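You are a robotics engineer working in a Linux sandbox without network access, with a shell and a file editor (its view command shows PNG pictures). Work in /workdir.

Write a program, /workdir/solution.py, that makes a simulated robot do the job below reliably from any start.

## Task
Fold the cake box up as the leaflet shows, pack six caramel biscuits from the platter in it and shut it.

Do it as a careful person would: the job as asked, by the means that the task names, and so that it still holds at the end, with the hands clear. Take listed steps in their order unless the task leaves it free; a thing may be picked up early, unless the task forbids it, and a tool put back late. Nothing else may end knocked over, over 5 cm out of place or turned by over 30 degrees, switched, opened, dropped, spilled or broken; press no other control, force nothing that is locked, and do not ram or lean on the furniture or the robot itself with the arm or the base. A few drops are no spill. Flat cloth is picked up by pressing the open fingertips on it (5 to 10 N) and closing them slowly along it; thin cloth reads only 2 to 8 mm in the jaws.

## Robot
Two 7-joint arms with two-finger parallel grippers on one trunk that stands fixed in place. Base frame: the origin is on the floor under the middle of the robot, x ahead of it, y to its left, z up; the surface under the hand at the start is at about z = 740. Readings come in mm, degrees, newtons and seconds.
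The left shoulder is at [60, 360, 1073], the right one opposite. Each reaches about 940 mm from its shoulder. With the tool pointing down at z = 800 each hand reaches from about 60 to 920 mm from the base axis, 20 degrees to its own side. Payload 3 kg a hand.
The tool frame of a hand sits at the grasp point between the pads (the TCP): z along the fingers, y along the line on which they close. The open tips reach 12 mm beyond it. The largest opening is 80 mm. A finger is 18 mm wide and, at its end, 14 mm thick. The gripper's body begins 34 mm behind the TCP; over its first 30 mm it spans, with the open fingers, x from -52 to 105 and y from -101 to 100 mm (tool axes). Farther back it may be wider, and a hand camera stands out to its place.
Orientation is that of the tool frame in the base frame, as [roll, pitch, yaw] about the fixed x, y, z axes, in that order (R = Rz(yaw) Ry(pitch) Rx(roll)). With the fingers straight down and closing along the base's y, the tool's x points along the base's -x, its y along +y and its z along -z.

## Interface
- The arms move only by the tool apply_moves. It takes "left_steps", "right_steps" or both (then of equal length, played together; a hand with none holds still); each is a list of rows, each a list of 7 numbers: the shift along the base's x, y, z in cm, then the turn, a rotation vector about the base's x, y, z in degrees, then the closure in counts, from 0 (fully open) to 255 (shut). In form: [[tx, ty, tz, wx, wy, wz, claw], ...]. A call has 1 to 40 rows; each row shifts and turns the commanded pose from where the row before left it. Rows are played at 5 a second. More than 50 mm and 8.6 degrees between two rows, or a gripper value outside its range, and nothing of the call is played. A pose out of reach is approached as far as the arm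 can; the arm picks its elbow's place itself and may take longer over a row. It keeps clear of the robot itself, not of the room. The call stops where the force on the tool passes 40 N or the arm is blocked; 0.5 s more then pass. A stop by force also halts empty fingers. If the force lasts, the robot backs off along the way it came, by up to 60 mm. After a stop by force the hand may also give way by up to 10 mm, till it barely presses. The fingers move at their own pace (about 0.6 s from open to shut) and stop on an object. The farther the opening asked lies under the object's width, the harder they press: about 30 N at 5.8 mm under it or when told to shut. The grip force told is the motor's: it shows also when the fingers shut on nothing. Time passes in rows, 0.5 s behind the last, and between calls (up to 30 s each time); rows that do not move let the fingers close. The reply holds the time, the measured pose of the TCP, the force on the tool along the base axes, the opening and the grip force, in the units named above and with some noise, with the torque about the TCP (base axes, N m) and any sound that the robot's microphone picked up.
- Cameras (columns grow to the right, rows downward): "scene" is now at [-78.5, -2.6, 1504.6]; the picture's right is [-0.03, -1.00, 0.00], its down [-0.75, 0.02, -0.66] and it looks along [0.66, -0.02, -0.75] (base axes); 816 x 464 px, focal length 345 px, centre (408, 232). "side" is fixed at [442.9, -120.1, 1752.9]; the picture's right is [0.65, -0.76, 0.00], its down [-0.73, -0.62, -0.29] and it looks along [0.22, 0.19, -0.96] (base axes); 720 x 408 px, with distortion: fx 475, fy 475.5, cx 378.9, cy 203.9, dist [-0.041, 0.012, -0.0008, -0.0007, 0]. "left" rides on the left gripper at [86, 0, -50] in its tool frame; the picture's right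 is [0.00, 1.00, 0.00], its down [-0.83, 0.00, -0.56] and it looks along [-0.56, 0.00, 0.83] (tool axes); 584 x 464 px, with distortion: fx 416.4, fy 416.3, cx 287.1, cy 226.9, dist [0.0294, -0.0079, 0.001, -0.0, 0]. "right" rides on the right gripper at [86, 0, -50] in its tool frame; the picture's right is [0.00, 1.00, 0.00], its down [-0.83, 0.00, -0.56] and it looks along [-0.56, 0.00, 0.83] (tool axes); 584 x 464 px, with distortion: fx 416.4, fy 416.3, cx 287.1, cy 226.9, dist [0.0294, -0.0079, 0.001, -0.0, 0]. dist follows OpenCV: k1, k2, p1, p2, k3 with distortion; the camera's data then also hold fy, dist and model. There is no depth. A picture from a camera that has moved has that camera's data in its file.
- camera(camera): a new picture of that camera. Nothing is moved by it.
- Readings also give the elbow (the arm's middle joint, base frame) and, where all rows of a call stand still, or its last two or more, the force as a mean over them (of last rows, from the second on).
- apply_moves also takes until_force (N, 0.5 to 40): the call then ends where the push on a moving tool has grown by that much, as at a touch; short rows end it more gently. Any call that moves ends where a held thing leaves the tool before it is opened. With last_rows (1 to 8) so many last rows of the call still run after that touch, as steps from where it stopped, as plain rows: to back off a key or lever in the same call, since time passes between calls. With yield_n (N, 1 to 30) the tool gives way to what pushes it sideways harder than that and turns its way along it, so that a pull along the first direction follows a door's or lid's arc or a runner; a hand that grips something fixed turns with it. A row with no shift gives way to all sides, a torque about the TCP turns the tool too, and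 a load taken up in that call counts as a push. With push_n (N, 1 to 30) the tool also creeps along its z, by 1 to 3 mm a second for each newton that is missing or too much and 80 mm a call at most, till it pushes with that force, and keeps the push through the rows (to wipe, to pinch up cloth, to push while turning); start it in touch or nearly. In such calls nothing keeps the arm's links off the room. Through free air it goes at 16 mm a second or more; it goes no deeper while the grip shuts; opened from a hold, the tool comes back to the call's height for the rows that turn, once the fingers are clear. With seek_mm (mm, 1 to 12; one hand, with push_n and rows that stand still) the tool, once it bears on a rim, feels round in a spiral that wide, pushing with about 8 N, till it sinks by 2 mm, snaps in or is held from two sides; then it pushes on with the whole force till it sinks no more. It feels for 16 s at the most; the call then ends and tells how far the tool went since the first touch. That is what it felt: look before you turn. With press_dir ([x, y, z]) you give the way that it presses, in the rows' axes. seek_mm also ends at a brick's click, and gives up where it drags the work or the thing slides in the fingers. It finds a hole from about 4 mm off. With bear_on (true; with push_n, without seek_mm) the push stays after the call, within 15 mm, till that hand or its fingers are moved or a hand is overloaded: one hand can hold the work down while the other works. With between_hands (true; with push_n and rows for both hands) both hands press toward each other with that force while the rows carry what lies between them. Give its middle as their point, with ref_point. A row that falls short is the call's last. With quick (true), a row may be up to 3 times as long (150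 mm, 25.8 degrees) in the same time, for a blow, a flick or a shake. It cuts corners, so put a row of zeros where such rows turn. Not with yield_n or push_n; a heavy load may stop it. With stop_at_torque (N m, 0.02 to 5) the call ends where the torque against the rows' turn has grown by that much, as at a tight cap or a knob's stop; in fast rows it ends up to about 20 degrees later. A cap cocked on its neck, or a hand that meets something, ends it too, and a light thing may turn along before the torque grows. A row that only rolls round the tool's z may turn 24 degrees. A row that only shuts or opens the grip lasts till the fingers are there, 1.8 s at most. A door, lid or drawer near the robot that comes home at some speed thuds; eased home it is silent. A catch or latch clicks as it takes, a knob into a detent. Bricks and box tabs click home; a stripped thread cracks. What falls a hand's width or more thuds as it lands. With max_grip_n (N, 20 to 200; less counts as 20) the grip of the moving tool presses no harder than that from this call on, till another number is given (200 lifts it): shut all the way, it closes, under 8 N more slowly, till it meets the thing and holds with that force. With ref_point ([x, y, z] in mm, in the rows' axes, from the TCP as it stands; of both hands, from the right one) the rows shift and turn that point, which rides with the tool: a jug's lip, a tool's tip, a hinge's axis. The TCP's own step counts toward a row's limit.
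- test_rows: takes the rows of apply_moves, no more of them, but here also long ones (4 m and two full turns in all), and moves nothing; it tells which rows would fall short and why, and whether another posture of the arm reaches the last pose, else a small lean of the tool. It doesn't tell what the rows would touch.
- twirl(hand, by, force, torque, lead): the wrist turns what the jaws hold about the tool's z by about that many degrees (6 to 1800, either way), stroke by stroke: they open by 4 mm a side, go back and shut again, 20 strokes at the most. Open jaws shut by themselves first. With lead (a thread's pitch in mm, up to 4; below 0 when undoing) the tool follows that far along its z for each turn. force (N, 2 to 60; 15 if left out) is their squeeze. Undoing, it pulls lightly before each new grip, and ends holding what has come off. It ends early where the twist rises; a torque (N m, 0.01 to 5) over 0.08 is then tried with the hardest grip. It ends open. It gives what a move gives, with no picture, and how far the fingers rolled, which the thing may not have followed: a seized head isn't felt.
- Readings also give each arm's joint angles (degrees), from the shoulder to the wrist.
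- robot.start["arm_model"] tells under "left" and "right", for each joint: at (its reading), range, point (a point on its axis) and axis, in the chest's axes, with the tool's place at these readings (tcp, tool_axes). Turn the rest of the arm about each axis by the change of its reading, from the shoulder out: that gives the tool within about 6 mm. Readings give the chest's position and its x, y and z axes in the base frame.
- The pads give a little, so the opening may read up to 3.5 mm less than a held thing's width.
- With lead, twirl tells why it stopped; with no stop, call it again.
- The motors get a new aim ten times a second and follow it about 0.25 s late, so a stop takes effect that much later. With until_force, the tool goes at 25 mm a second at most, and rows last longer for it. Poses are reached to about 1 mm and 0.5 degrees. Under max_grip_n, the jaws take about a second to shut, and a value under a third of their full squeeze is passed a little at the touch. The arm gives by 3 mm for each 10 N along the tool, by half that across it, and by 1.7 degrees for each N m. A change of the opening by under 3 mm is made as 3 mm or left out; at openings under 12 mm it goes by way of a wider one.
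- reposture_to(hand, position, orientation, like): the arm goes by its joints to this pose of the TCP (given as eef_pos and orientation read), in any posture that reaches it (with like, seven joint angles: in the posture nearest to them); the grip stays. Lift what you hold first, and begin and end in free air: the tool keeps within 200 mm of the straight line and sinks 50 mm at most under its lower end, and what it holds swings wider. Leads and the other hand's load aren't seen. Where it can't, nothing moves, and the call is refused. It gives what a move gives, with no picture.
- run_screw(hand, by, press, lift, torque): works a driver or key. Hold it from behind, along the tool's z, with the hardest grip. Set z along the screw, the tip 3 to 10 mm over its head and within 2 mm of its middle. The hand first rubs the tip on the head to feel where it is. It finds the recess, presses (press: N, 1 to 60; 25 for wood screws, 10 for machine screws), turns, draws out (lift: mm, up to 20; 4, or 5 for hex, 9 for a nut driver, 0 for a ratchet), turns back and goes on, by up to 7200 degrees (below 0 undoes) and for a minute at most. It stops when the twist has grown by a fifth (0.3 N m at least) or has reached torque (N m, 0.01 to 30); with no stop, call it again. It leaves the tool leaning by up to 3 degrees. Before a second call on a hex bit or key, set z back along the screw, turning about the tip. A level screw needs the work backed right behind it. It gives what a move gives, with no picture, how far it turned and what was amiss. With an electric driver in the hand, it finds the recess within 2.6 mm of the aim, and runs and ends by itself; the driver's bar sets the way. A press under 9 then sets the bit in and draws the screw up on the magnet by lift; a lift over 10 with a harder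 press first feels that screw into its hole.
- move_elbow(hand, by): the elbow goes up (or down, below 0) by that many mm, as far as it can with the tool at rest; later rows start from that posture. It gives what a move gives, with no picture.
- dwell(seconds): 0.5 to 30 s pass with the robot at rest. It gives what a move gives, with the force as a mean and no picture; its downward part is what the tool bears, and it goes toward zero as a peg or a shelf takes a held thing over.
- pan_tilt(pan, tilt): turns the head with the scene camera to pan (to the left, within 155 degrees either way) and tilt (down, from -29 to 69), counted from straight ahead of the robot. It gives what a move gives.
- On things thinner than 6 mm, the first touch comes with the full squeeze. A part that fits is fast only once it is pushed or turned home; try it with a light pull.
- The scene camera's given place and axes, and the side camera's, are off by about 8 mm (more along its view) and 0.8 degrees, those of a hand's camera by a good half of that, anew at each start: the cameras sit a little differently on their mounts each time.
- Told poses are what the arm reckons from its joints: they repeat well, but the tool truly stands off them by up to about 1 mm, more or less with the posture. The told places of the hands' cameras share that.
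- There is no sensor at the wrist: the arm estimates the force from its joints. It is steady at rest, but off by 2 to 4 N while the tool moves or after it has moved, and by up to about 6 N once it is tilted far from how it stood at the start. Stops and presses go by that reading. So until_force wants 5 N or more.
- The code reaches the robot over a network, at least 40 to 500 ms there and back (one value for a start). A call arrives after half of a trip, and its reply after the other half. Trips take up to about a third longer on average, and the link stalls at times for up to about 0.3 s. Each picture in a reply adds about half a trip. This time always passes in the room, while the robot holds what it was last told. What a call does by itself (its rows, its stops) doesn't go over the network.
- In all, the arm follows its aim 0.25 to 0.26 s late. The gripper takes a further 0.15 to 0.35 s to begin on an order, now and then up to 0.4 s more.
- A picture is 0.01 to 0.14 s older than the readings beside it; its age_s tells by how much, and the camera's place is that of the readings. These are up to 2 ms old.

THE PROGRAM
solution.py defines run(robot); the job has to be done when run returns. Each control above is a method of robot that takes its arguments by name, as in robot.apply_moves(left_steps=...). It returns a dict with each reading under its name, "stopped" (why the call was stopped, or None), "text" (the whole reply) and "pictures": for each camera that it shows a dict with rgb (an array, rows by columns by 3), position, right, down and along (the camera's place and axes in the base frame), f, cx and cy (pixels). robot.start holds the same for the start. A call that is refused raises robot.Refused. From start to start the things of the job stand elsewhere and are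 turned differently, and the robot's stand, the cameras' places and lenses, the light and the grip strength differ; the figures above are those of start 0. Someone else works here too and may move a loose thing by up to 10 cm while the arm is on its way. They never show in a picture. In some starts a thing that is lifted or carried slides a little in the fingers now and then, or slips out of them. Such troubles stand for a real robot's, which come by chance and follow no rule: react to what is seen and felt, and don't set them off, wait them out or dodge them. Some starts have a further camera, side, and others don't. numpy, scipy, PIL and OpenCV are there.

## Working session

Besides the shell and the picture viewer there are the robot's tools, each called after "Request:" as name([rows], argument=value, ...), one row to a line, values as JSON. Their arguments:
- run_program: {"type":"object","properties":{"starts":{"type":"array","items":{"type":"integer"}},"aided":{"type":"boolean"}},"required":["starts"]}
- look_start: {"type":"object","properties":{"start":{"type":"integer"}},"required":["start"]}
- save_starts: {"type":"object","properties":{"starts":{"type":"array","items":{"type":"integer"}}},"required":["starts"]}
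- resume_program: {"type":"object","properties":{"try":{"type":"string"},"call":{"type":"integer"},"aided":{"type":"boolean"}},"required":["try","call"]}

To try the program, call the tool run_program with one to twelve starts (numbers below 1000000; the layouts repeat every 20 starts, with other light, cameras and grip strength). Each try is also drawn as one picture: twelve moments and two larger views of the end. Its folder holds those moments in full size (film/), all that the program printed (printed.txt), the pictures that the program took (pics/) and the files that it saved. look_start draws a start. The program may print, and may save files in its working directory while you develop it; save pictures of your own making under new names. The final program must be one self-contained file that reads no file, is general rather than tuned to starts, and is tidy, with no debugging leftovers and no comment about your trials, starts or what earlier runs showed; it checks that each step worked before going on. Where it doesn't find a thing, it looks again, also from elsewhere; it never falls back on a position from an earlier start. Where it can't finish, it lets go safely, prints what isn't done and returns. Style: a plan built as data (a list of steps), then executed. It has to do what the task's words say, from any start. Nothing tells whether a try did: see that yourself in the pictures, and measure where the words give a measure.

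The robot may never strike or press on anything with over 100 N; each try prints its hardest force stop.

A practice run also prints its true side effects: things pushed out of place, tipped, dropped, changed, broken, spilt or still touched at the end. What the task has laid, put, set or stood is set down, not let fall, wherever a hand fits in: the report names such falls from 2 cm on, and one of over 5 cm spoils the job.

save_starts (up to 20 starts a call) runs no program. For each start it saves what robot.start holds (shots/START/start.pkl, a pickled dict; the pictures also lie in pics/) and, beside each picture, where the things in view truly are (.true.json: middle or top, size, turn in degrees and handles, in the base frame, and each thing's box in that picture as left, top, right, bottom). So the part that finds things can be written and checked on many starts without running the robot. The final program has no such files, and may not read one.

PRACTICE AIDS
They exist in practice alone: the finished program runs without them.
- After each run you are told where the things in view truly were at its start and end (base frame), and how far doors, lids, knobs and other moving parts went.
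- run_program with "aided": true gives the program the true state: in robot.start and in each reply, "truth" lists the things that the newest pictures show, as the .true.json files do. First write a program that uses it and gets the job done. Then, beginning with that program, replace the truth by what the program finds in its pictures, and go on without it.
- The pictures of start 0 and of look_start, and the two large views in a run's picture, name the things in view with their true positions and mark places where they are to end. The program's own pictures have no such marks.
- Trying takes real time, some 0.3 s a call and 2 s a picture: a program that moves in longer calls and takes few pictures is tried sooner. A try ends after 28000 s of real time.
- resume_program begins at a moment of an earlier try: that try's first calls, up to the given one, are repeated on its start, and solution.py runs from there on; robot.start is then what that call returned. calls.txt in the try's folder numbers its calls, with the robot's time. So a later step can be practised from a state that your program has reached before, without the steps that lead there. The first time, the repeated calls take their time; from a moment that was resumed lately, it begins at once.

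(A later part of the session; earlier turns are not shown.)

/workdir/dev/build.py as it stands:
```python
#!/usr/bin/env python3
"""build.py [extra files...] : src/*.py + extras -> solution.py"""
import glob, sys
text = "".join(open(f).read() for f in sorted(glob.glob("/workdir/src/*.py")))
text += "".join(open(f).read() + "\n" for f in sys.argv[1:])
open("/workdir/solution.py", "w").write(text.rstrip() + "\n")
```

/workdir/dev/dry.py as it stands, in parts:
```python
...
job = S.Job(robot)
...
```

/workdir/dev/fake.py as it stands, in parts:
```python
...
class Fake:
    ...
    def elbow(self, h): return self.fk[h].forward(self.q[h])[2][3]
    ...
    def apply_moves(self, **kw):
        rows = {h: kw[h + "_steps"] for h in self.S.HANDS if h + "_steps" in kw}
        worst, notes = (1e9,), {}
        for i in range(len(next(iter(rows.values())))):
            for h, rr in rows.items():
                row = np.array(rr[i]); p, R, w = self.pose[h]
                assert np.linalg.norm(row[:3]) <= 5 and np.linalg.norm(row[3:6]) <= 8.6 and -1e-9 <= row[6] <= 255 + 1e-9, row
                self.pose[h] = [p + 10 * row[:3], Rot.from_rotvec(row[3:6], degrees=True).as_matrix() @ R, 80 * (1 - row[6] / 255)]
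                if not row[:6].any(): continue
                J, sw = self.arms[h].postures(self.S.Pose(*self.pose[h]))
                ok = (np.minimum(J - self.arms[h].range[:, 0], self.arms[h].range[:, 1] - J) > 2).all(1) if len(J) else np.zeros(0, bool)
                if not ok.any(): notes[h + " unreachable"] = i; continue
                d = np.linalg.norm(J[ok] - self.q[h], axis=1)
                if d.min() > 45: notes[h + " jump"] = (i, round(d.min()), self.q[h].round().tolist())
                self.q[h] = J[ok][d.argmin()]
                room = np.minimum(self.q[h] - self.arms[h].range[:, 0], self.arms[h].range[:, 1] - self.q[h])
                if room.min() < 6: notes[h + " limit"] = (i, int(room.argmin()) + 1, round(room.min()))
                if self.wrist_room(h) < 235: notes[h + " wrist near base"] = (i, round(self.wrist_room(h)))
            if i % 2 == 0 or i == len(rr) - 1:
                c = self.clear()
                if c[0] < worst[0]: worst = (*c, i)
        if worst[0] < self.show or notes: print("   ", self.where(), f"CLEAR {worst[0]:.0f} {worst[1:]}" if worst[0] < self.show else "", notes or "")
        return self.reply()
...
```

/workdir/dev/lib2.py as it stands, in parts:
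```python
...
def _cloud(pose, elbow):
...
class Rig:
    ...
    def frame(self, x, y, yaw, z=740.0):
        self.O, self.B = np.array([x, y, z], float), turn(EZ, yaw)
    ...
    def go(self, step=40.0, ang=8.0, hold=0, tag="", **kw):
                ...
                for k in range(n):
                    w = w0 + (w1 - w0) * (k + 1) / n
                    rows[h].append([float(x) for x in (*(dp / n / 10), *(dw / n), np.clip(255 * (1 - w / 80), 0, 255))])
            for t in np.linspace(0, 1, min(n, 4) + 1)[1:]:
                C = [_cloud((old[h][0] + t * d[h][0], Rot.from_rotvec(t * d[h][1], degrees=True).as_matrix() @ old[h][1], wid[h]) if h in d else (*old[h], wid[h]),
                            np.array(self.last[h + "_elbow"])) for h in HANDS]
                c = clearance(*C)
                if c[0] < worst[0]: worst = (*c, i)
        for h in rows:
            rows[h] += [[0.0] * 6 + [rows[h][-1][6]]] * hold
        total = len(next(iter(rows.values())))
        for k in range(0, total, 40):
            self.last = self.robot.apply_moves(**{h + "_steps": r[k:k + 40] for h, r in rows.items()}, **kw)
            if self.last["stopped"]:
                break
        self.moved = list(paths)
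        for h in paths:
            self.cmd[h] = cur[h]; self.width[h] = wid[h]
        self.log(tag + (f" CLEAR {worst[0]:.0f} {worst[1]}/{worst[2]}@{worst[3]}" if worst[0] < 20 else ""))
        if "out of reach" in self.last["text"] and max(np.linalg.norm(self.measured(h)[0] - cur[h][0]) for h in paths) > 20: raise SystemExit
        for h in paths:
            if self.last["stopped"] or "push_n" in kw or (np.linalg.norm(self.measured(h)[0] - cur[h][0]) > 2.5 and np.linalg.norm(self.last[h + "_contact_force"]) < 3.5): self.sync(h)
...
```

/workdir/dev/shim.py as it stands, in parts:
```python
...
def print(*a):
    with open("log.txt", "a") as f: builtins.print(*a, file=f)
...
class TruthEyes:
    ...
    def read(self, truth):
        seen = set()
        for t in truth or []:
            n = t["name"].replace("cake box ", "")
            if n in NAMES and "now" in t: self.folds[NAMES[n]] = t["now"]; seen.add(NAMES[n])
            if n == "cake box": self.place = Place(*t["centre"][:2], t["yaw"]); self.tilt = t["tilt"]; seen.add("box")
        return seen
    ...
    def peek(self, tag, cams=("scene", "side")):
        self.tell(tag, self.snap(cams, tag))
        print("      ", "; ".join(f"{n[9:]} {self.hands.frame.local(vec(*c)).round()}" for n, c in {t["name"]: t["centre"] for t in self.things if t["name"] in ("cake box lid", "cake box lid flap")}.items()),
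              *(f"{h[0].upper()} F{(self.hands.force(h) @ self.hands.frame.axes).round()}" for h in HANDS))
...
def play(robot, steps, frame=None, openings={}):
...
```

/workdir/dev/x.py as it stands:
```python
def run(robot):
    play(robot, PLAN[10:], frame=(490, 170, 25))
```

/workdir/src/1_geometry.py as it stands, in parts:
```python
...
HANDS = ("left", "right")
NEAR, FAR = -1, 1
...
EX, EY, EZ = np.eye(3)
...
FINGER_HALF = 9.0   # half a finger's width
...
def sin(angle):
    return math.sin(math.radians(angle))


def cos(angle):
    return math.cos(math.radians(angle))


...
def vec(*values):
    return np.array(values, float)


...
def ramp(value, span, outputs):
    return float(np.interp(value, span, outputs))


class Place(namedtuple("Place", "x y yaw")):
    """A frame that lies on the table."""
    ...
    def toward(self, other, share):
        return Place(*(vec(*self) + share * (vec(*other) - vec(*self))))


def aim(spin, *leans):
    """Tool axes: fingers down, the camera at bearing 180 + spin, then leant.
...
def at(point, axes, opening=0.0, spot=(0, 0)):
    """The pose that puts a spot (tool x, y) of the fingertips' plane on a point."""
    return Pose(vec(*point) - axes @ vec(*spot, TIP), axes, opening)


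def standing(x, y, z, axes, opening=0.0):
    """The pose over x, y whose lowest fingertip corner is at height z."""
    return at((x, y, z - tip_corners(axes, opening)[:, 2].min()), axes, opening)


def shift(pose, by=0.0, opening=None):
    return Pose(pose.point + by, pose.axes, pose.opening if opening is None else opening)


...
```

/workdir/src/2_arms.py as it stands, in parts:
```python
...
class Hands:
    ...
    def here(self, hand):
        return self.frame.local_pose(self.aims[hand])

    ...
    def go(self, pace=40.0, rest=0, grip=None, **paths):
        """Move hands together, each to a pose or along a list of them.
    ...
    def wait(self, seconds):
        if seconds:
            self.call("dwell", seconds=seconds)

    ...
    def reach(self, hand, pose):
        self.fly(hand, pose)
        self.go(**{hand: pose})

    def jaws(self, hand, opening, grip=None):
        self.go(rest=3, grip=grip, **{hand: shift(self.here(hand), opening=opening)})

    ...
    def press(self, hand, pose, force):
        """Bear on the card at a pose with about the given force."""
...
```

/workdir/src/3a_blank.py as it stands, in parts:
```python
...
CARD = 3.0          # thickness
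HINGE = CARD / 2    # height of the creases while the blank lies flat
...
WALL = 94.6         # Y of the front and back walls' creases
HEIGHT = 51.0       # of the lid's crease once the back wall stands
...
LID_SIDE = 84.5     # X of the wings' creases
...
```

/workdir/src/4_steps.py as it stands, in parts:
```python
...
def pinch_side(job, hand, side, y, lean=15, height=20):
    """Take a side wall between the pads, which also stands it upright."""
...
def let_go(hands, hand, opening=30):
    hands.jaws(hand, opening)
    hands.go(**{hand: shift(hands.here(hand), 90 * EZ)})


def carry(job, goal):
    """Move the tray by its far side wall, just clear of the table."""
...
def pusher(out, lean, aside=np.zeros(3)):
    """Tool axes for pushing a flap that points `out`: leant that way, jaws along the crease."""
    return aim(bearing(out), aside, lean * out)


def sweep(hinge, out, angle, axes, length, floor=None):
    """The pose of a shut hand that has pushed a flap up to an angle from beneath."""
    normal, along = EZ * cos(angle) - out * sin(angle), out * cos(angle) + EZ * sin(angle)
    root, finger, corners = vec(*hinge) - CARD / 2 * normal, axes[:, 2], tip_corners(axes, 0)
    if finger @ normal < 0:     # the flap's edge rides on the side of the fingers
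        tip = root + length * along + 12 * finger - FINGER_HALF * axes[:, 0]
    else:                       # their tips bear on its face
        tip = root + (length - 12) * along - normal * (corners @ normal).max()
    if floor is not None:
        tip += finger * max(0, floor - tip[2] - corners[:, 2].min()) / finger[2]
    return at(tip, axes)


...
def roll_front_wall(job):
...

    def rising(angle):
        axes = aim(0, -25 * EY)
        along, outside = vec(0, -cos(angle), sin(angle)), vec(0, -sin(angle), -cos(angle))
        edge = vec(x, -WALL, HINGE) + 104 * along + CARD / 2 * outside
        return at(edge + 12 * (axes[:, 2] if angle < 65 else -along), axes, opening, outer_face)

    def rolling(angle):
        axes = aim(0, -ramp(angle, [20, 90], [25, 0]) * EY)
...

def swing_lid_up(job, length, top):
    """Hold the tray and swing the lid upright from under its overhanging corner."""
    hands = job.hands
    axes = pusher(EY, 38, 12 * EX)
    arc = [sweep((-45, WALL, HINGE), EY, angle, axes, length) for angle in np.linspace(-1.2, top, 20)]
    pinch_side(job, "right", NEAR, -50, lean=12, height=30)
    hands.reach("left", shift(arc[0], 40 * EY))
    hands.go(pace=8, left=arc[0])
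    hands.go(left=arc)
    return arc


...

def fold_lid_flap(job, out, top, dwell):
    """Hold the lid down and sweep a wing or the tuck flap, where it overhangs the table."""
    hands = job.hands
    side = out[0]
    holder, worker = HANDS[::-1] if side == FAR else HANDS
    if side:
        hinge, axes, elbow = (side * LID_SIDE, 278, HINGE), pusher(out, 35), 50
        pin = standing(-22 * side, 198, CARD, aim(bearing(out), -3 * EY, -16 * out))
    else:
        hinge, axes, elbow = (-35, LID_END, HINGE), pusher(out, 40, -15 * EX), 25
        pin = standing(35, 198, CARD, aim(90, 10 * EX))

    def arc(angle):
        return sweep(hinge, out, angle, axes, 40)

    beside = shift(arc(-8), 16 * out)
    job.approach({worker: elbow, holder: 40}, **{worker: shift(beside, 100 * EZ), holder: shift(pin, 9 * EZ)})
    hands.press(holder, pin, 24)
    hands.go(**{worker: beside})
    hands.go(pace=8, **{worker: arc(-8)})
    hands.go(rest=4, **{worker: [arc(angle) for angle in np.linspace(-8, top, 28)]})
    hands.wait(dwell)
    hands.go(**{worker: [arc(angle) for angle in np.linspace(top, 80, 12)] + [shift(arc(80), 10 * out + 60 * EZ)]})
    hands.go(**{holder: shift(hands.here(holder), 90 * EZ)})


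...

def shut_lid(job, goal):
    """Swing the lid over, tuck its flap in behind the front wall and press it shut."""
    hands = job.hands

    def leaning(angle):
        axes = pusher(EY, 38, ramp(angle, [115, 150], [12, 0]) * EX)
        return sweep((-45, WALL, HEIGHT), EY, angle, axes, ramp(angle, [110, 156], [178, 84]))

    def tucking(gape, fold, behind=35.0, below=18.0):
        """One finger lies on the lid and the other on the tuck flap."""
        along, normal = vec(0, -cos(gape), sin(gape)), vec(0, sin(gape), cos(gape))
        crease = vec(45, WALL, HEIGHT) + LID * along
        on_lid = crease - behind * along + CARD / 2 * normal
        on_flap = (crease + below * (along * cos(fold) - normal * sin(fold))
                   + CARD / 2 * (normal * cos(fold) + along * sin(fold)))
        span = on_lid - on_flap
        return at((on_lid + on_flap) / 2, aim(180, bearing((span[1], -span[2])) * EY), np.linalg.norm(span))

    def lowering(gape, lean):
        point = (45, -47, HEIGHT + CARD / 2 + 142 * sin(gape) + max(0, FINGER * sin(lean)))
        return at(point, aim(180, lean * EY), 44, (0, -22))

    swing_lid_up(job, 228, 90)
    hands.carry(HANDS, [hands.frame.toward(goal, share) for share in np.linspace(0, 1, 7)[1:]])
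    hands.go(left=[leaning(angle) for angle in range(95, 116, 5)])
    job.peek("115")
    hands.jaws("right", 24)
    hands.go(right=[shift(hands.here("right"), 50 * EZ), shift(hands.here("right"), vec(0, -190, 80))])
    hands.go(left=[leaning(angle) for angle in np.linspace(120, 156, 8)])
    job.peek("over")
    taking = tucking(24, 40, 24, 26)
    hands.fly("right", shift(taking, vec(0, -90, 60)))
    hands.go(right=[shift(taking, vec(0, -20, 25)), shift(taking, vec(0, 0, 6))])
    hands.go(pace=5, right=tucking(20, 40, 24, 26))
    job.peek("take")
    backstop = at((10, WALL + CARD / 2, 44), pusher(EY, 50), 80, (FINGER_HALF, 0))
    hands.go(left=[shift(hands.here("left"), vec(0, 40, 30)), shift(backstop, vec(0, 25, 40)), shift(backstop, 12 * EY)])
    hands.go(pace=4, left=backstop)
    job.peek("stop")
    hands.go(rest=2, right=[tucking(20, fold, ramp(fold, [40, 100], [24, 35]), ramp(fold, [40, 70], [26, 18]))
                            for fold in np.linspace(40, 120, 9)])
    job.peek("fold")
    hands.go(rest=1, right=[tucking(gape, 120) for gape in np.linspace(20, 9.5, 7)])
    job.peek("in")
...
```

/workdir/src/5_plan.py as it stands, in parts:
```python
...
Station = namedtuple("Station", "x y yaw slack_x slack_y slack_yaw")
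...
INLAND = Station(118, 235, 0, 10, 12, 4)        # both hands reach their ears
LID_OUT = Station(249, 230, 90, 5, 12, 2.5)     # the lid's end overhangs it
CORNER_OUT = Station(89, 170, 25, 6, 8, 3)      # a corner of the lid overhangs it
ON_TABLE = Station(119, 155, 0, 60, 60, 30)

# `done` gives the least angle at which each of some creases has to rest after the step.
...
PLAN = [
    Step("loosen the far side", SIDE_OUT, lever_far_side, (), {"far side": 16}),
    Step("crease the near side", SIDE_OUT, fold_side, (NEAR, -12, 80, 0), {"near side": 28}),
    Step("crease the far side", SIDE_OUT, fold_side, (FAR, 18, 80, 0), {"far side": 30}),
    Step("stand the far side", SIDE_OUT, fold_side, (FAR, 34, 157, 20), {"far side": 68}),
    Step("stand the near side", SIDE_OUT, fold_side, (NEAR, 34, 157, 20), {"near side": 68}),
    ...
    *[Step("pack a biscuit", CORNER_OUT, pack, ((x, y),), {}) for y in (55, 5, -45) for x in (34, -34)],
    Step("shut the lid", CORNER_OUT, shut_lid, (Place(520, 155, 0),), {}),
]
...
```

```bash
cd /workdir; python3 - <<'EOF'
import sys,re; sys.path.insert(0,'dev'); from sub import sub
s=open('src/4_steps.py').read()
a=s.index('def swing_lid_up'); b=s.index('def fold_lid_flap')
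s=s[:a]+'''def behind_lid(angle, length, lean, height=HINGE):
    """The left hand's pose for pushing the lid up about a crease at the back, at some height."""
    return sweep((-40, WALL, height), EY, angle, aim(-90, lean * EY), length)


def get_under_lid(job, length):
    """Hold the tray by its near side and put the left hand under the lid's overhanging corner."""
    pinch_side(job, "right", NEAR, -58, lean=28, height=35)
    under = behind_lid(-1.5, length, 50)
    job.hands.reach("left", shift(under, 40 * EY))
    job.hands.go(pace=8, left=under)


def crease_back_wall(job):
    """Raise the back wall with the lid, then lay it back to get at the lid's flaps."""
    hands, axes = job.hands, aim(-90, 15 * EX)
    arc = [behind_lid(angle, 267, ramp(angle, [40, 80], [50, 25])) for angle in np.linspace(0, 100, 21)]
    get_under_lid(job, 267)
    hands.go(left=arc)
    hands.wait(3)
    job.peek("upright")
    clear = shift(arc[3], 45 * EY)
    hands.go(left=arc[:2:-1] + [clear, standing(0, 380, 220, axes), standing(40, 180, 220, axes)])
    job.peek("free")
    hands.go(left=[standing(40, WALL + 90 * cos(angle), CARD + 90 * sin(angle), axes) for angle in (60, 45, 30, 15, 4)])
    hands.press("left", standing(40, WALL + 90, CARD, axes), 15)
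    hands.wait(10)
    hands.go(pace=20, left=standing(40, 180, 100, axes))
    let_go(hands, "right")


'''+s[b:]
a=s.index('    def leaning(angle):'); b=s.index('    def tucking(')
s=s[:a]+'''    def rising(angle):
        return behind_lid(angle, ramp(angle, [42, 60, 75, 90], [228, 205, 190, 130]), 50)

    def leaning(angle):
        return behind_lid(angle, 81, ramp(angle, [110, 150], [50, 32]), HEIGHT)

'''+s[b:]
a=s.index('    swing_lid_up(job, 228, 90)'); b=s.index('    job.peek("over")')
s=s[:a]+'''    get_under_lid(job, 228)
    hands.go(left=[rising(angle) for angle in np.linspace(0, 55, 12)])
    hands.carry(HANDS, [hands.frame.toward(goal, share) for share in np.linspace(0, 1, 7)[1:]])
    job.peek("55")
    hands.go(pace=20, left=[rising(angle) for angle in np.linspace(60, 90, 7)])
    job.peek("90")
    hands.go(left=[leaning(angle) for angle in range(95, 131, 5)])
    job.peek("130")
    hands.jaws("right", 24)
    hands.go(right=[shift(hands.here("right"), vec(0, -18, 32)), shift(hands.here("right"), vec(0, -170, 90))])
    hands.go(left=[leaning(angle) for angle in np.linspace(135, 156, 5)])
'''+s[b:]
open('src/4_steps.py','w').write(s)
sub('src/4_steps.py','at((10, WALL + CARD / 2, 44), pusher(EY, 50), 80, (FINGER_HALF, 0))','at((20, WALL + CARD / 2, 44), aim(-90, 28 * EY), 80, (-FINGER_HALF, 0))')
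sub('src/4_steps.py','12 * finger - FINGER_HALF * axes[:, 0]','12 * finger - FINGER_HALF * np.sign(axes[2, 0]) * axes[:, 0]')
sub('src/4_steps.py','''    hands.jaws(hand, opening)
    hands.go(**{hand: shift(hands.here(hand), 90 * EZ)})''','''    hands.jaws(hand, opening)
    hands.go(**{hand: shift(hands.here(hand), -90 * hands.here(hand).axes[:, 2])})''')
EOF
python3 dev/build.py dev/shim.py dev/x.py; python3 dev/dry.py 10 11 2>&1 | cut -c1-200;  python3 dev/dry.py 20 21 2>&1 | cut -c1-200
```

```text
== 10 crease the back wall 2
   fly left fly:292<reach:300<get_under_lid:565 CLEAR 301 ('block', 'block', np.float64(0.12)) room 10 wrist 269 zmin 85 [   5.  -27.  -71.  164.   19.   57. -136.]
    crease_back_wall:574  {'left limit': (14, 4, 5), 'left wrist near base': (16, 232), 'left jump': (9, 58, [-3.0, -23.0, -40.0, 172.0, 45.0, 51.0, -141.0])}
    crease_back_wall:578  {'left wrist near base': (11, 227), 'left limit': (13, 4, 6)}
25 calls
== 20 shut the lid 2
   fly left fly:292<reach:300<get_under_lid:565 CLEAR 294 ('block', 'block', np.float64(0.12)) room 6 wrist 246 zmin 82 [   5.  -28.  -64.  168.   24.   53. -135.]
    jaws:304<fly:297<reach:300  {'left limit': (0, 4, 6)}
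    shut_lid:661  {'left wrist near base': (11, 223), 'left limit': (11, 4, 2)}
    carry:326<shut_lid:662  {'left limit': (0, 4, 5)}
    shut_lid:674 CLEAR 20 ('body', 'body', 2) 
    shut_lid:675 CLEAR 20 ('body', 'body', 2) 
36 calls
```

```bash
cd /workdir; python3 - <<'EOF'
import sys,re; sys.path.insert(0,'dev'); from sub import sub
sub('src/5_plan.py','Station(89, 170, 25, 6, 8, 3) ','Station(90, 175, 15, 5, 10, 2)')
sub('src/5_plan.py','ON_TABLE = Station(119, 155, 0, 60, 60, 30)\n','')
sub('src/5_plan.py','(Place(520, 155, 0),)','()')
sub('src/4_steps.py','def shut_lid(job, goal):','def shut_lid(job):')
sub('src/4_steps.py','''    hands.go(left=[rising(angle) for angle in np.linspace(0, 55, 12)])
    hands.carry(HANDS, [hands.frame.toward(goal, share) for share in np.linspace(0, 1, 7)[1:]])
    job.peek("55")
    hands.go(pace=20, left=[rising(angle) for angle in np.linspace(60, 90, 7)])
''','''    hands.go(pace=20, left=[rising(angle) for angle in np.linspace(0, 90, 19)])
''')
EOF
python3 dev/build.py dev/shim.py dev/x.py; python3 dev/dry.py 9 12 2>&1 | cut -c1-200;  python3 dev/dry.py 13 21 2>&1 | cut -c1-200
```

```text
== 9 lock the front wall 2
    roll_front_wall:543 CLEAR 20 ('body', 'body', 2) 
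    roll_front_wall:543 CLEAR 20 ('body', 'body', 2) 
    roll_front_wall:543 CLEAR 20 ('body', 'body', 2) 
    roll_front_wall:543 CLEAR 20 ('body', 'body', 2) 
TROUBLE the tabs did not click
== 10 crease the back wall 51
== 11 crease the tuck flap 87
117 calls
== 13 stand the far wing 2
    fold_lid_flap:607  {'left wrist near base': (27, 231)}
    fold_lid_flap:609  {'left wrist near base': (6, 235)}
== 14 pack a biscuit 20
== 15 pack a biscuit 45
== 16 pack a biscuit 57
== 17 pack a biscuit 69
== 18 pack a biscuit 81
== 19 pack a biscuit 93
== 20 shut the lid 105
    shut_lid:671 CLEAR 20 ('body', 'body', 2) 
    shut_lid:672 CLEAR 20 ('body', 'body', 2) 
137 calls
```

Request:
resume_program(try="039_start0", call=390, aided=true)

```text
start 0: the program ran to its end; ended at 782 s after 62 calls; force stops 2, the hardest at 40 N; side effects: none; picture: runs/043_start0/film.png
truly, at the start (base frame, mm): cake box middle [527.0, 110.0, 741.0], turned -3.0 degrees; caramel biscuit middle [764.0, -233.0, 758.0], turned 82.0 degrees; cake box inside top [527.0, 112.0, 743.0], turned -3.0 degrees; caramel biscuit middle [775.0, -158.0, 758.0], turned 122.0 degrees; caramel biscuit middle [687.0, -223.0, 758.0], turned 162.0 degrees; caramel biscuit middle [698.0, -147.0, 758.0], turned -158.0 degrees; caramel biscuit middle [610.0, -212.0, 758.0], turned -118.0 degrees; caramel biscuit middle [621.0, -136.0, 758.0], turned -78.0 degrees; cake box right back ear middle [648.0, 222.0, 741.0], turned to 0.0 degrees (shut 90.0, open 0.0); cake box right side middle [641.0, 103.0, 741.0], turned to 0.0 degrees (shut 90.0, open 0.0); cake box right lid wing middle [645.0, 340.0, 741.0], turned to 0.0 degrees (shut 90.0, open 0.0); cake box back wall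 middle [534.0, 229.0, 741.0], turned to -0.0 degrees (shut 90.0, open 0.0); cake box lid middle [541.0, 343.0, 741.0], turned to 0.0 degrees (shut 90.0, open 0.0); cake box inner wall middle [516.0, -64.0, 741.0], turned to 0.0 degrees (shut 90.0, open 0.0); cake box leaflet middle [947.0, 155.0, 873.0], turned -84.0 degrees; cake box wall top middle [518.0, -37.0, 741.0], turned to -0.0 degrees (shut 90.0, open 0.0)
truly, at the end (base frame, mm): cake box middle [490.0, 174.0, 742.0], turned 15.0 degrees; caramel biscuit middle [764.0, -233.0, 758.0], turned 82.0 degrees; cake box inside top [490.0, 176.0, 743.0], turned 15.0 degrees; caramel biscuit middle [775.0, -158.0, 758.0], turned 122.0 degrees; caramel biscuit middle [687.0, -223.0, 758.0], turned 162.0 degrees; caramel biscuit middle [698.0, -147.0, 758.0], turned -158.0 degrees; caramel biscuit middle [610.0, -212.0, 758.0], turned -118.0 degrees; caramel biscuit middle [621.0, -136.0, 758.0], turned -78.0 degrees; cake box wall top middle [514.0, 86.0, 791.0], turned to 80.3 degrees (shut 90.0, open 0.0); cake box left front ear middle [456.0, 70.0, 766.0], turned to 89.6 degrees (shut 90.0, open 0.0); cake box front wall middle [515.0, 83.0, 766.0], turned to 89.5 degrees (shut 90.0, open 0.0); cake box inner wall middle [513.0, 90.0, 768.0], turned to 98.7 degrees (shut 90.0, open 0.0); cake box right lid wing middle [529.0, 430.0, 742.0], turned to 1.0 degrees (shut 90.0, open 0.0); cake box lid middle [430.0, 399.0, 741.0], turned to 0.0 degrees (shut 90.0, open 0.0); cake box right front ear middle [572.0, 102.0, 766.0], turned to 89.6 degrees (shut 90.0, open 0.0); cake box left side middle [404.0, 151.0, 766.0], turned to 89.8 degrees (shut 90.0, open 0.0)
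truly, parts that move: cake box right back ear turns from 90 (shut) to 0 (open) degrees: 0 at the start, 0 to 88.2 on the way, 88.2 at the end; cake box right side turns from 90 (shut) to 0 (open) degrees: 0 at the start, 0 to 89.9 on the way, 89.9 at the end; cake box right lid wing turns from 90 (shut) to 0 (open) degrees: 0 at the start, 0 to 1.1 on the way, 1 at the end; cake box back wall turns from 90 (shut) to 0 (open) degrees: -0 at the start, -0.6 to -0 on the way, 0 at the end; cake box lid turns from 90 (shut) to 0 (open) degrees: 0 at the start, 0 to 0.1 on the way, 0 at the end; cake box inner wall turns from 90 (shut) to 0 (open) degrees: 0 at the start, 0 to 98.7 on the way, 98.7 at the end; cake box wall top turns from 90 (shut) to 0 (open) degrees: -0 at the start, -0 to 80.3 on the way, 80.3 at the end; cake box left front ear turns from 90 (shut) to 0 (open) degrees: 89.6 at the start, 89.6 to 89.6 on the way, 89.6 at the end
```

```bash
cd /workdir; dev/L 230 | grep -v "^== pack"
```

```text
 survey [696] [490. 170.  25.]   ns89 nfe90 fbe88 fw90 wt80 iw99
== crease the back wall
 survey [719] [491. 175.  15.]   nfe90 ffe90 fw90 wt80 iw99
   [733] apply L[-40.  396.6 -17.4] F[ 0.  2. -0.] w0.0 g0 ['stopped in row 5 (left hand): the force on the tool passed its limit at 40 N (the readings are from after the stop); the commanded pose is now the measured one']
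TROUBLE a move was stopped: stopped in row 5 (left hand): the force on the tool passed its limit at 40 N (the readings are from after the stop); the commanded pose is now the measured one
 trouble [733] [491. 174.  15.]   ns89 nfe90 ffe90 nbe87 fw90 wt80 iw99
       lid flap [  1. 342.   2.] L F[ 0.  2. -0.] R F[ 0. -3. -1.]
 survey [750] [491. 174.  15.]   nfe90 ffe90 fw90 wt80 iw99
   [764] apply L[-40.1 395.9 -17.9] F[ 2.  1. -1.] w9.9 g0 ['stopped in row 5 (left hand): the force on the tool passed its limit at 40 N (the readings are from after the stop); the commanded pose is now the measured one']
TROUBLE a move was stopped: stopped in row 5 (left hand): the force on the tool passed its limit at 40 N (the readings are from after the stop); the commanded pose is now the measured one
 trouble [764] [490. 174.  15.]   ns90 nfe90 ffe90 nbe87 fw90 wt80 iw99
       lid flap [ -1. 343.   2.] L F[ 2.  1. -1.] R F[ 0. -1.  2.]
 survey [781] [490. 174.  15.]   ns90 nfe90 ffe90 fw90 wt80 iw99
```

```bash
cd /workdir; python3 - <<'EOF'
import sys,re; sys.path.insert(0,'dev'); from sub import sub
sub('src/4_steps.py','''    return sweep((-40, WALL, height), EY, angle, aim(-90, lean * EY), length)''','''    axes = aim(-90, ramp(angle, [0, 20], [-12, 0]) * EX, ramp(angle, [0, 20], [40, lean]) * EY)
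    return sweep((-40, WALL, height), EY, angle, axes, length)''')
sub('dev/fake.py','''            if i % 2 == 0 or''','''            for h in rows:
                P, rad, names = lib2._cloud(tuple(self.pose[h]), self.elbow(h))
                d = np.hypot(np.maximum(0, 401 - P[:, 0]), np.maximum(0, P[:, 2] - 740)) - rad
                d[[n[0] == "f" and len(n) == 2 for n in names]] += 6
                if d.min() < min(8, notes.get(h + " table", (99,))[0]) and not (names[d.argmin()][0] in "fF" and self.pose[h][0][0] > 420): notes[h + " table"] = (round(d.min()), names[d.argmin()], i)
            if i % 2 == 0 or''')
EOF
cat > dev/x.py <<'EOF'
def run(robot):
    play(robot, PLAN[10:], frame=(491, 175, 15))
EOF
python3 dev/build.py dev/shim.py dev/x.py; python3 dev/dry.py  2>&1 | cut -c1-200 | grep -v "^== "; grep -E "^[0-9]+ 71[89]" runs/043_start0/calls.txt
```

```text
   fly left fly:292<fold_ears:481 CLEAR 112 ('block', 'body', np.float64(0.38)) room 4 wrist 233 zmin 126 [-135.   32.  127.  170.  -46.   36.    0.]
    fold_ears:482  {'left limit': (1, 4, 3), 'left wrist near base': (1, 227), 'left jump': (2, 91, [-123.0, 7.0, 117.0, 171.0, -35.0, 10.0, -7.0])}
    roll_front_wall:543 CLEAR 20 ('body', 'body', 2) 
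    roll_front_wall:543 CLEAR 20 ('body', 'body', 2) 
    roll_front_wall:543 CLEAR 20 ('body', 'body', 2) 
    roll_front_wall:543 CLEAR 20 ('body', 'body', 2) 
TROUBLE the tabs did not click
   fly left fly:292<reach:300<get_under_lid:566 CLEAR 327 ('block', 'block', np.float64(0.12)) room 5 wrist 297 zmin 165 [-159.   26.  104.  159.   21.   43. -138.]
    jaws:304<fly:297<reach:300  {'left limit': (0, 1, 5)}
    fold_lid_flap:606  {'right table': (3, 'F+', 2)}
    fold_lid_flap:607  {'right table': (3, 'F+', 0)}
    fold_lid_flap:608  {'right table': (3, 'F+', 0)}
    fold_lid_flap:606  {'left table': (3, 'F-', 2)}
    fold_lid_flap:607  {'left table': (3, 'F-', 1)}
    fold_lid_flap:608  {'left table': (3, 'F-', 1), 'left wrist near base': (27, 231)}
    fold_lid_flap:610  {'left wrist near base': (6, 235)}
   fly left fly:292<reach:300<get_under_lid:566 CLEAR 285 ('block', 'block', np.float64(0.12)) room 11 wrist 273 zmin 89 [  20.  -27.  -69.  163.   25.   39. -137.]
    shut_lid:672 CLEAR 20 ('body', 'body', 2) 
    shut_lid:673 CLEAR 20 ('body', 'body', 2) 
   fly left fly:292<survey:741 CLEAR 251 ('w5', 'block', np.float64(0.62)) room 26 wrist 344 zmin 21 [-126.   27.  114.  148.  -33.   48.  -76.]
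459 calls
408 718.5 s apply_moves
409 719.4 s reposture_to
410 719.5 s camera
411 719.7 s camera
412 719.8 s camera
```

```bash
cd /workdir; python3 - <<'EOF'
import sys,re; sys.path.insert(0,'dev'); from sub import sub
sub('src/5_plan.py','Station(249, 230','Station(245, 230')
sub('src/4_steps.py','side * LID_SIDE, 278,','side * LID_SIDE, 280,')
EOF
python3 dev/build.py dev/shim.py dev/x.py
```

```text
(no output)
```

Request:
resume_program(try="043_start0", call=412, aided=true)

```text
start 0: the program ran to its end; ended at 1190 s after 297 calls; force stops 0; side effects: none; picture: runs/044_start0/film.png
truly, at the start (base frame, mm): cake box middle [527.0, 110.0, 741.0], turned -3.0 degrees; caramel biscuit middle [764.0, -233.0, 758.0], turned 82.0 degrees; cake box inside top [527.0, 112.0, 743.0], turned -3.0 degrees; caramel biscuit middle [775.0, -158.0, 758.0], turned 122.0 degrees; caramel biscuit middle [687.0, -223.0, 758.0], turned 162.0 degrees; caramel biscuit middle [698.0, -147.0, 758.0], turned -158.0 degrees; caramel biscuit middle [610.0, -212.0, 758.0], turned -118.0 degrees; caramel biscuit middle [621.0, -136.0, 758.0], turned -78.0 degrees; cake box right back ear middle [648.0, 222.0, 741.0], turned to 0.0 degrees (shut 90.0, open 0.0); cake box right side middle [641.0, 103.0, 741.0], turned to 0.0 degrees (shut 90.0, open 0.0); cake box right lid wing middle [645.0, 340.0, 741.0], turned to 0.0 degrees (shut 90.0, open 0.0); cake box back wall middle [534.0, 229.0, 741.0], turned to -0.0 degrees (shut 90.0, open 0.0); cake box lid middle [541.0, 343.0, 741.0], turned to 0.0 degrees (shut 90.0, open 0.0); cake box inner wall middle [516.0, -64.0, 741.0], turned to 0.0 degrees (shut 90.0, open 0.0); cake box leaflet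 middle [947.0, 155.0, 873.0], turned -84.0 degrees; cake box wall top middle [518.0, -37.0, 741.0], turned to -0.0 degrees (shut 90.0, open 0.0)
truly, at the end (base frame, mm): cake box middle [492.0, 172.0, 741.0], turned 15.0 degrees; cake box wall top middle [516.0, 84.0, 791.0], turned to 80.4 degrees (shut 90.0, open 0.0); cake box front wall middle [517.0, 81.0, 766.0], turned to 89.5 degrees (shut 90.0, open 0.0); cake box inner wall middle [515.0, 87.0, 768.0], turned to 98.7 degrees (shut 90.0, open 0.0); cake box lid flap middle [514.0, 92.0, 766.0], turned to 85.9 degrees (shut 90.0, open 0.0); cake box lid middle [491.0, 179.0, 788.0], turned to 93.9 degrees (shut 90.0, open 0.0); cake box right front ear middle [575.0, 100.0, 766.0], turned to 89.6 degrees (shut 90.0, open 0.0); cake box left lid wing middle [411.0, 155.0, 769.0], turned to 95.8 degrees (shut 90.0, open 0.0); cake box left side middle [406.0, 149.0, 766.0], turned to 90.0 degrees (shut 90.0, open 0.0); cake box back wall middle [467.0, 264.0, 766.0], turned to 87.5 degrees (shut 90.0, open 0.0); cake box right lid wing middle [571.0, 198.0, 769.0], turned to 97.6 degrees (shut 90.0, open 0.0); cake box right side middle [579.0, 196.0, 766.0], turned to 89.7 degrees (shut 90.0, open 0.0); cake box left back ear middle [409.0, 244.0, 766.0], turned to 89.4 degrees (shut 90.0, open 0.0); platter middle [693.0, -185.0, 744.0], turned 82.0 degrees
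truly, parts that move: cake box right back ear turns from 90 (shut) to 0 (open) degrees: 0 at the start, 0 to 90.1 on the way, 89.4 at the end; cake box right side turns from 90 (shut) to 0 (open) degrees: 0 at the start, 0 to 89.9 on the way, 89.7 at the end; cake box right lid wing turns from 90 (shut) to 0 (open) degrees: 0 at the start, 0 to 166.7 on the way, 97.6 at the end; cake box back wall turns from 90 (shut) to 0 (open) degrees: -0 at the start, -0.6 to 90.5 on the way, 87.5 at the end; cake box lid turns from 90 (shut) to 0 (open) degrees: 0 at the start, -2.7 to 93.9 on the way, 93.9 at the end; cake box inner wall turns from 90 (shut) to 0 (open) degrees: 0 at the start, 0 to 98.7 on the way, 98.7 at the end; cake box wall top turns from 90 (shut) to 0 (open) degrees: -0 at the start, -0 to 80.4 on the way, 80.4 at the end; cake box left front ear turns from 90 (shut) to 0 (open) degrees: 89.6 at the start, 89.6 to 89.6 on the way, 89.6 at the end
```

```bash
cd /workdir; dev/L 230 | grep -v "^== pack"
```

```text
 survey [722] [491. 175.  15.]   nfe90 ffe90 fw90 wt80 iw99
== crease the back wall
 upright [745] [491. 174.  15.]   ns90 nfe90 fw90 wt80 iw99 l11
       lid flap [ -1.  52. 246.]; lid [ -1.  75. 139.] L F[1. 1. 1.] R F[ 1. -2. -1.]
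 free [753] [491. 174.  15.]   ns90 nfe90 ffe90 nbe88 fw90 wt80 iw99
       lid flap [  0. 298. 142.] L F[-1.  0.  2.] R F[-1. -1. -0.]
 survey [783] [491. 174.  15.]   nfe90 ffe90 fw90 wt80 iw99
== crease the tuck flap
 survey [807] [647. 231.  90.]   ns90 fs90 nbe87 fbe88
 survey [847] [647. 233.  91.]   ns90 fs90 nbe87 fbe88
== stand the near wing
 survey [894] [646. 233.  91.]   ns90 fs90 nbe87 fbe88 nw96
== stand the far wing
 survey [943] [645. 233.  91.]   ns90 fs90 nbe87 fbe88 nw96 fw98
 survey [966] [491. 174.  15.]   nfe90 ffe90 fw90 wt80 iw99 tf53 fw98
 survey [990] [491. 174.  15.]   nfe90 ffe90 fw90 wt80 iw99 tf53 fw98
 survey [1015] [491. 175.  15.]   nfe90 ffe90 fw90 wt80 iw99 tf53 fw98
 survey [1040] [491. 175.  15.]   nfe90 ffe90 fw90 wt80 iw99 tf53 fw98
 survey [1063] [491. 175.  15.]   nfe90 ffe90 fw90 wt80 iw99 tf53 fw98
 survey [1087] [491. 175.  15.]   nfe90 ffe90 fw90 wt80 iw99 tf53 fw98
 survey [1112] [491. 175.  15.]   nfe90 ffe90 fw90 wt80 iw99 tf53 fw98
== shut the lid
 90 [1136] [491. 174.  15.]   ns90 nfe90 nbe89 fw90 wt80 iw99 l7 nw96
       lid [  0.  94. 140.] L F[1. 1. 2.] R F[-1. -2. -1.]
 130 [1139] [491. 174.  15.]   ns90 nfe90 nbe90 fw90 wt80 iw99 l38 nw96
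       lid [ -0.  37. 120.] L F[2. 4. 0.] R F[-1. -3.  0.]
 over [1144] [492. 172.  15.]   ns90 nbe90 fbe90 bw90 l64 tf53 nw96 fw98
       lid [-0. 10. 90.]; lid flap [  0. -88. 119.] L F[2. 1. 4.] R F[-1. -1. -1.]
 take [1152] [492. 171.  16.]   ns90 ffe90 nbe90 wt80 bw90 l69 tf53 nw96
       lid flap [  1. -94. 103.]; lid [-0.  6. 82.] L F[2. 1. 1.] R F[1. 1. 1.]
 stop [1156] [492. 171.  16.]   ffe90 nbe90 fbe90 wt80 bw90 l69 tf53 fw98
       lid flap [  1. -94. 103.]; lid [-0.  6. 82.] L F[1. 1. 0.] R F[ 0. -0.  0.]
 fold [1159] [492. 173.  16.]   ffe90 nbe89 fbe89 wt80 bw85 l75 tf106 fw98
       lid flap [  1. -73.  90.]; lid [ 0. 12. 80.] L F[0. 7. 0.] R F[-0. -6.  1.]
 in [1161] [492. 174.  16.]   ffe90 nbe89 fbe89 wt80 iw99 bw87 tf110 fw98
       lid flap [  1. -77.  60.] L F[-0.  6.  0.] R F[ 0. -6. -1.]
 free [1165] [492. 172.  15.]   fs90 nfe90 ffe90 fw90 wt80 iw99 l84 tf91 fw98
       lid flap [  1. -85.  60.]; lid [ 1.  6. 65.] L F[2. 0. 1.] R F[ 0. -1.  0.]
 shut [1168] [492. 172.  15.]   fs90 ffe90 fw90 wt80 iw99 l94 tf86 fw98
       lid flap [  1. -86.  26.]; lid [ 1.  4. 48.] L F[2. 0. 1.] R F[-0. -0.  1.]
 survey [1189] [492. 172.  15.]   ns90 fs90 ffe90 nbe89 fw90 wt80 iw99 bw88 l94 tf86 nw96 fw98
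```

View /workdir/runs/044_start0/film.png

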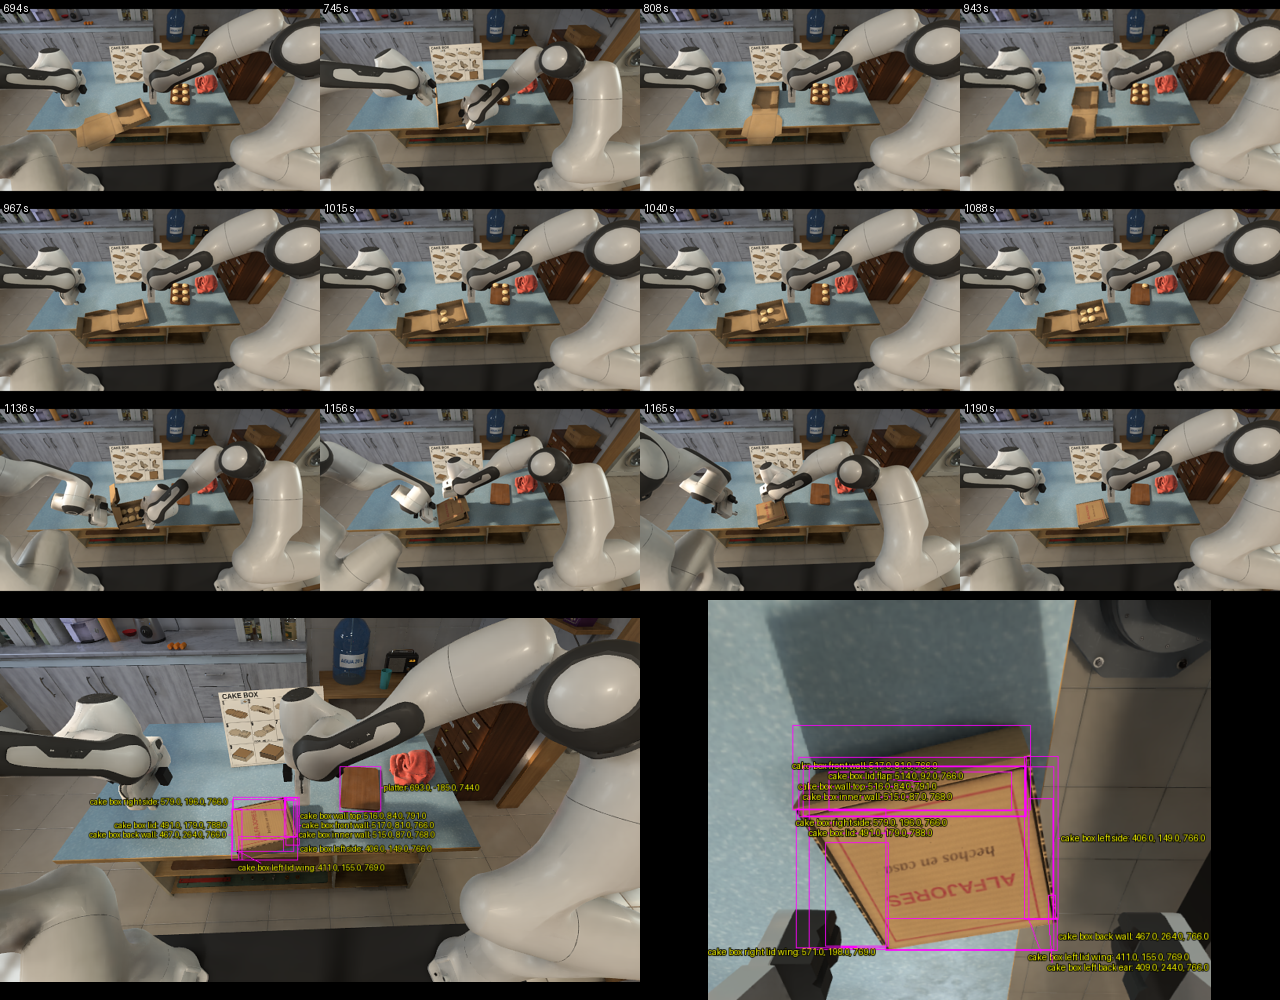

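```bash
cd /workdir; python3 - <<'EOF'
import pickle,cv2,numpy as np
st=pickle.load(open('shots/0/start.pkl','rb'))
import glob
print(glob.glob('v/*'))
EOF
```

```text
['v/hand.png', 'v/o_lid.png', 'v/scenes_a.png', 'v/leaf.png', 'v/a.png', 'v/scenes_b.png', 'v/hand2.png', 'v/scenes_c.png', 'v/blank.png', 'v/sheet.png', 'v/o_base.png', 'v/orthos.png']
```

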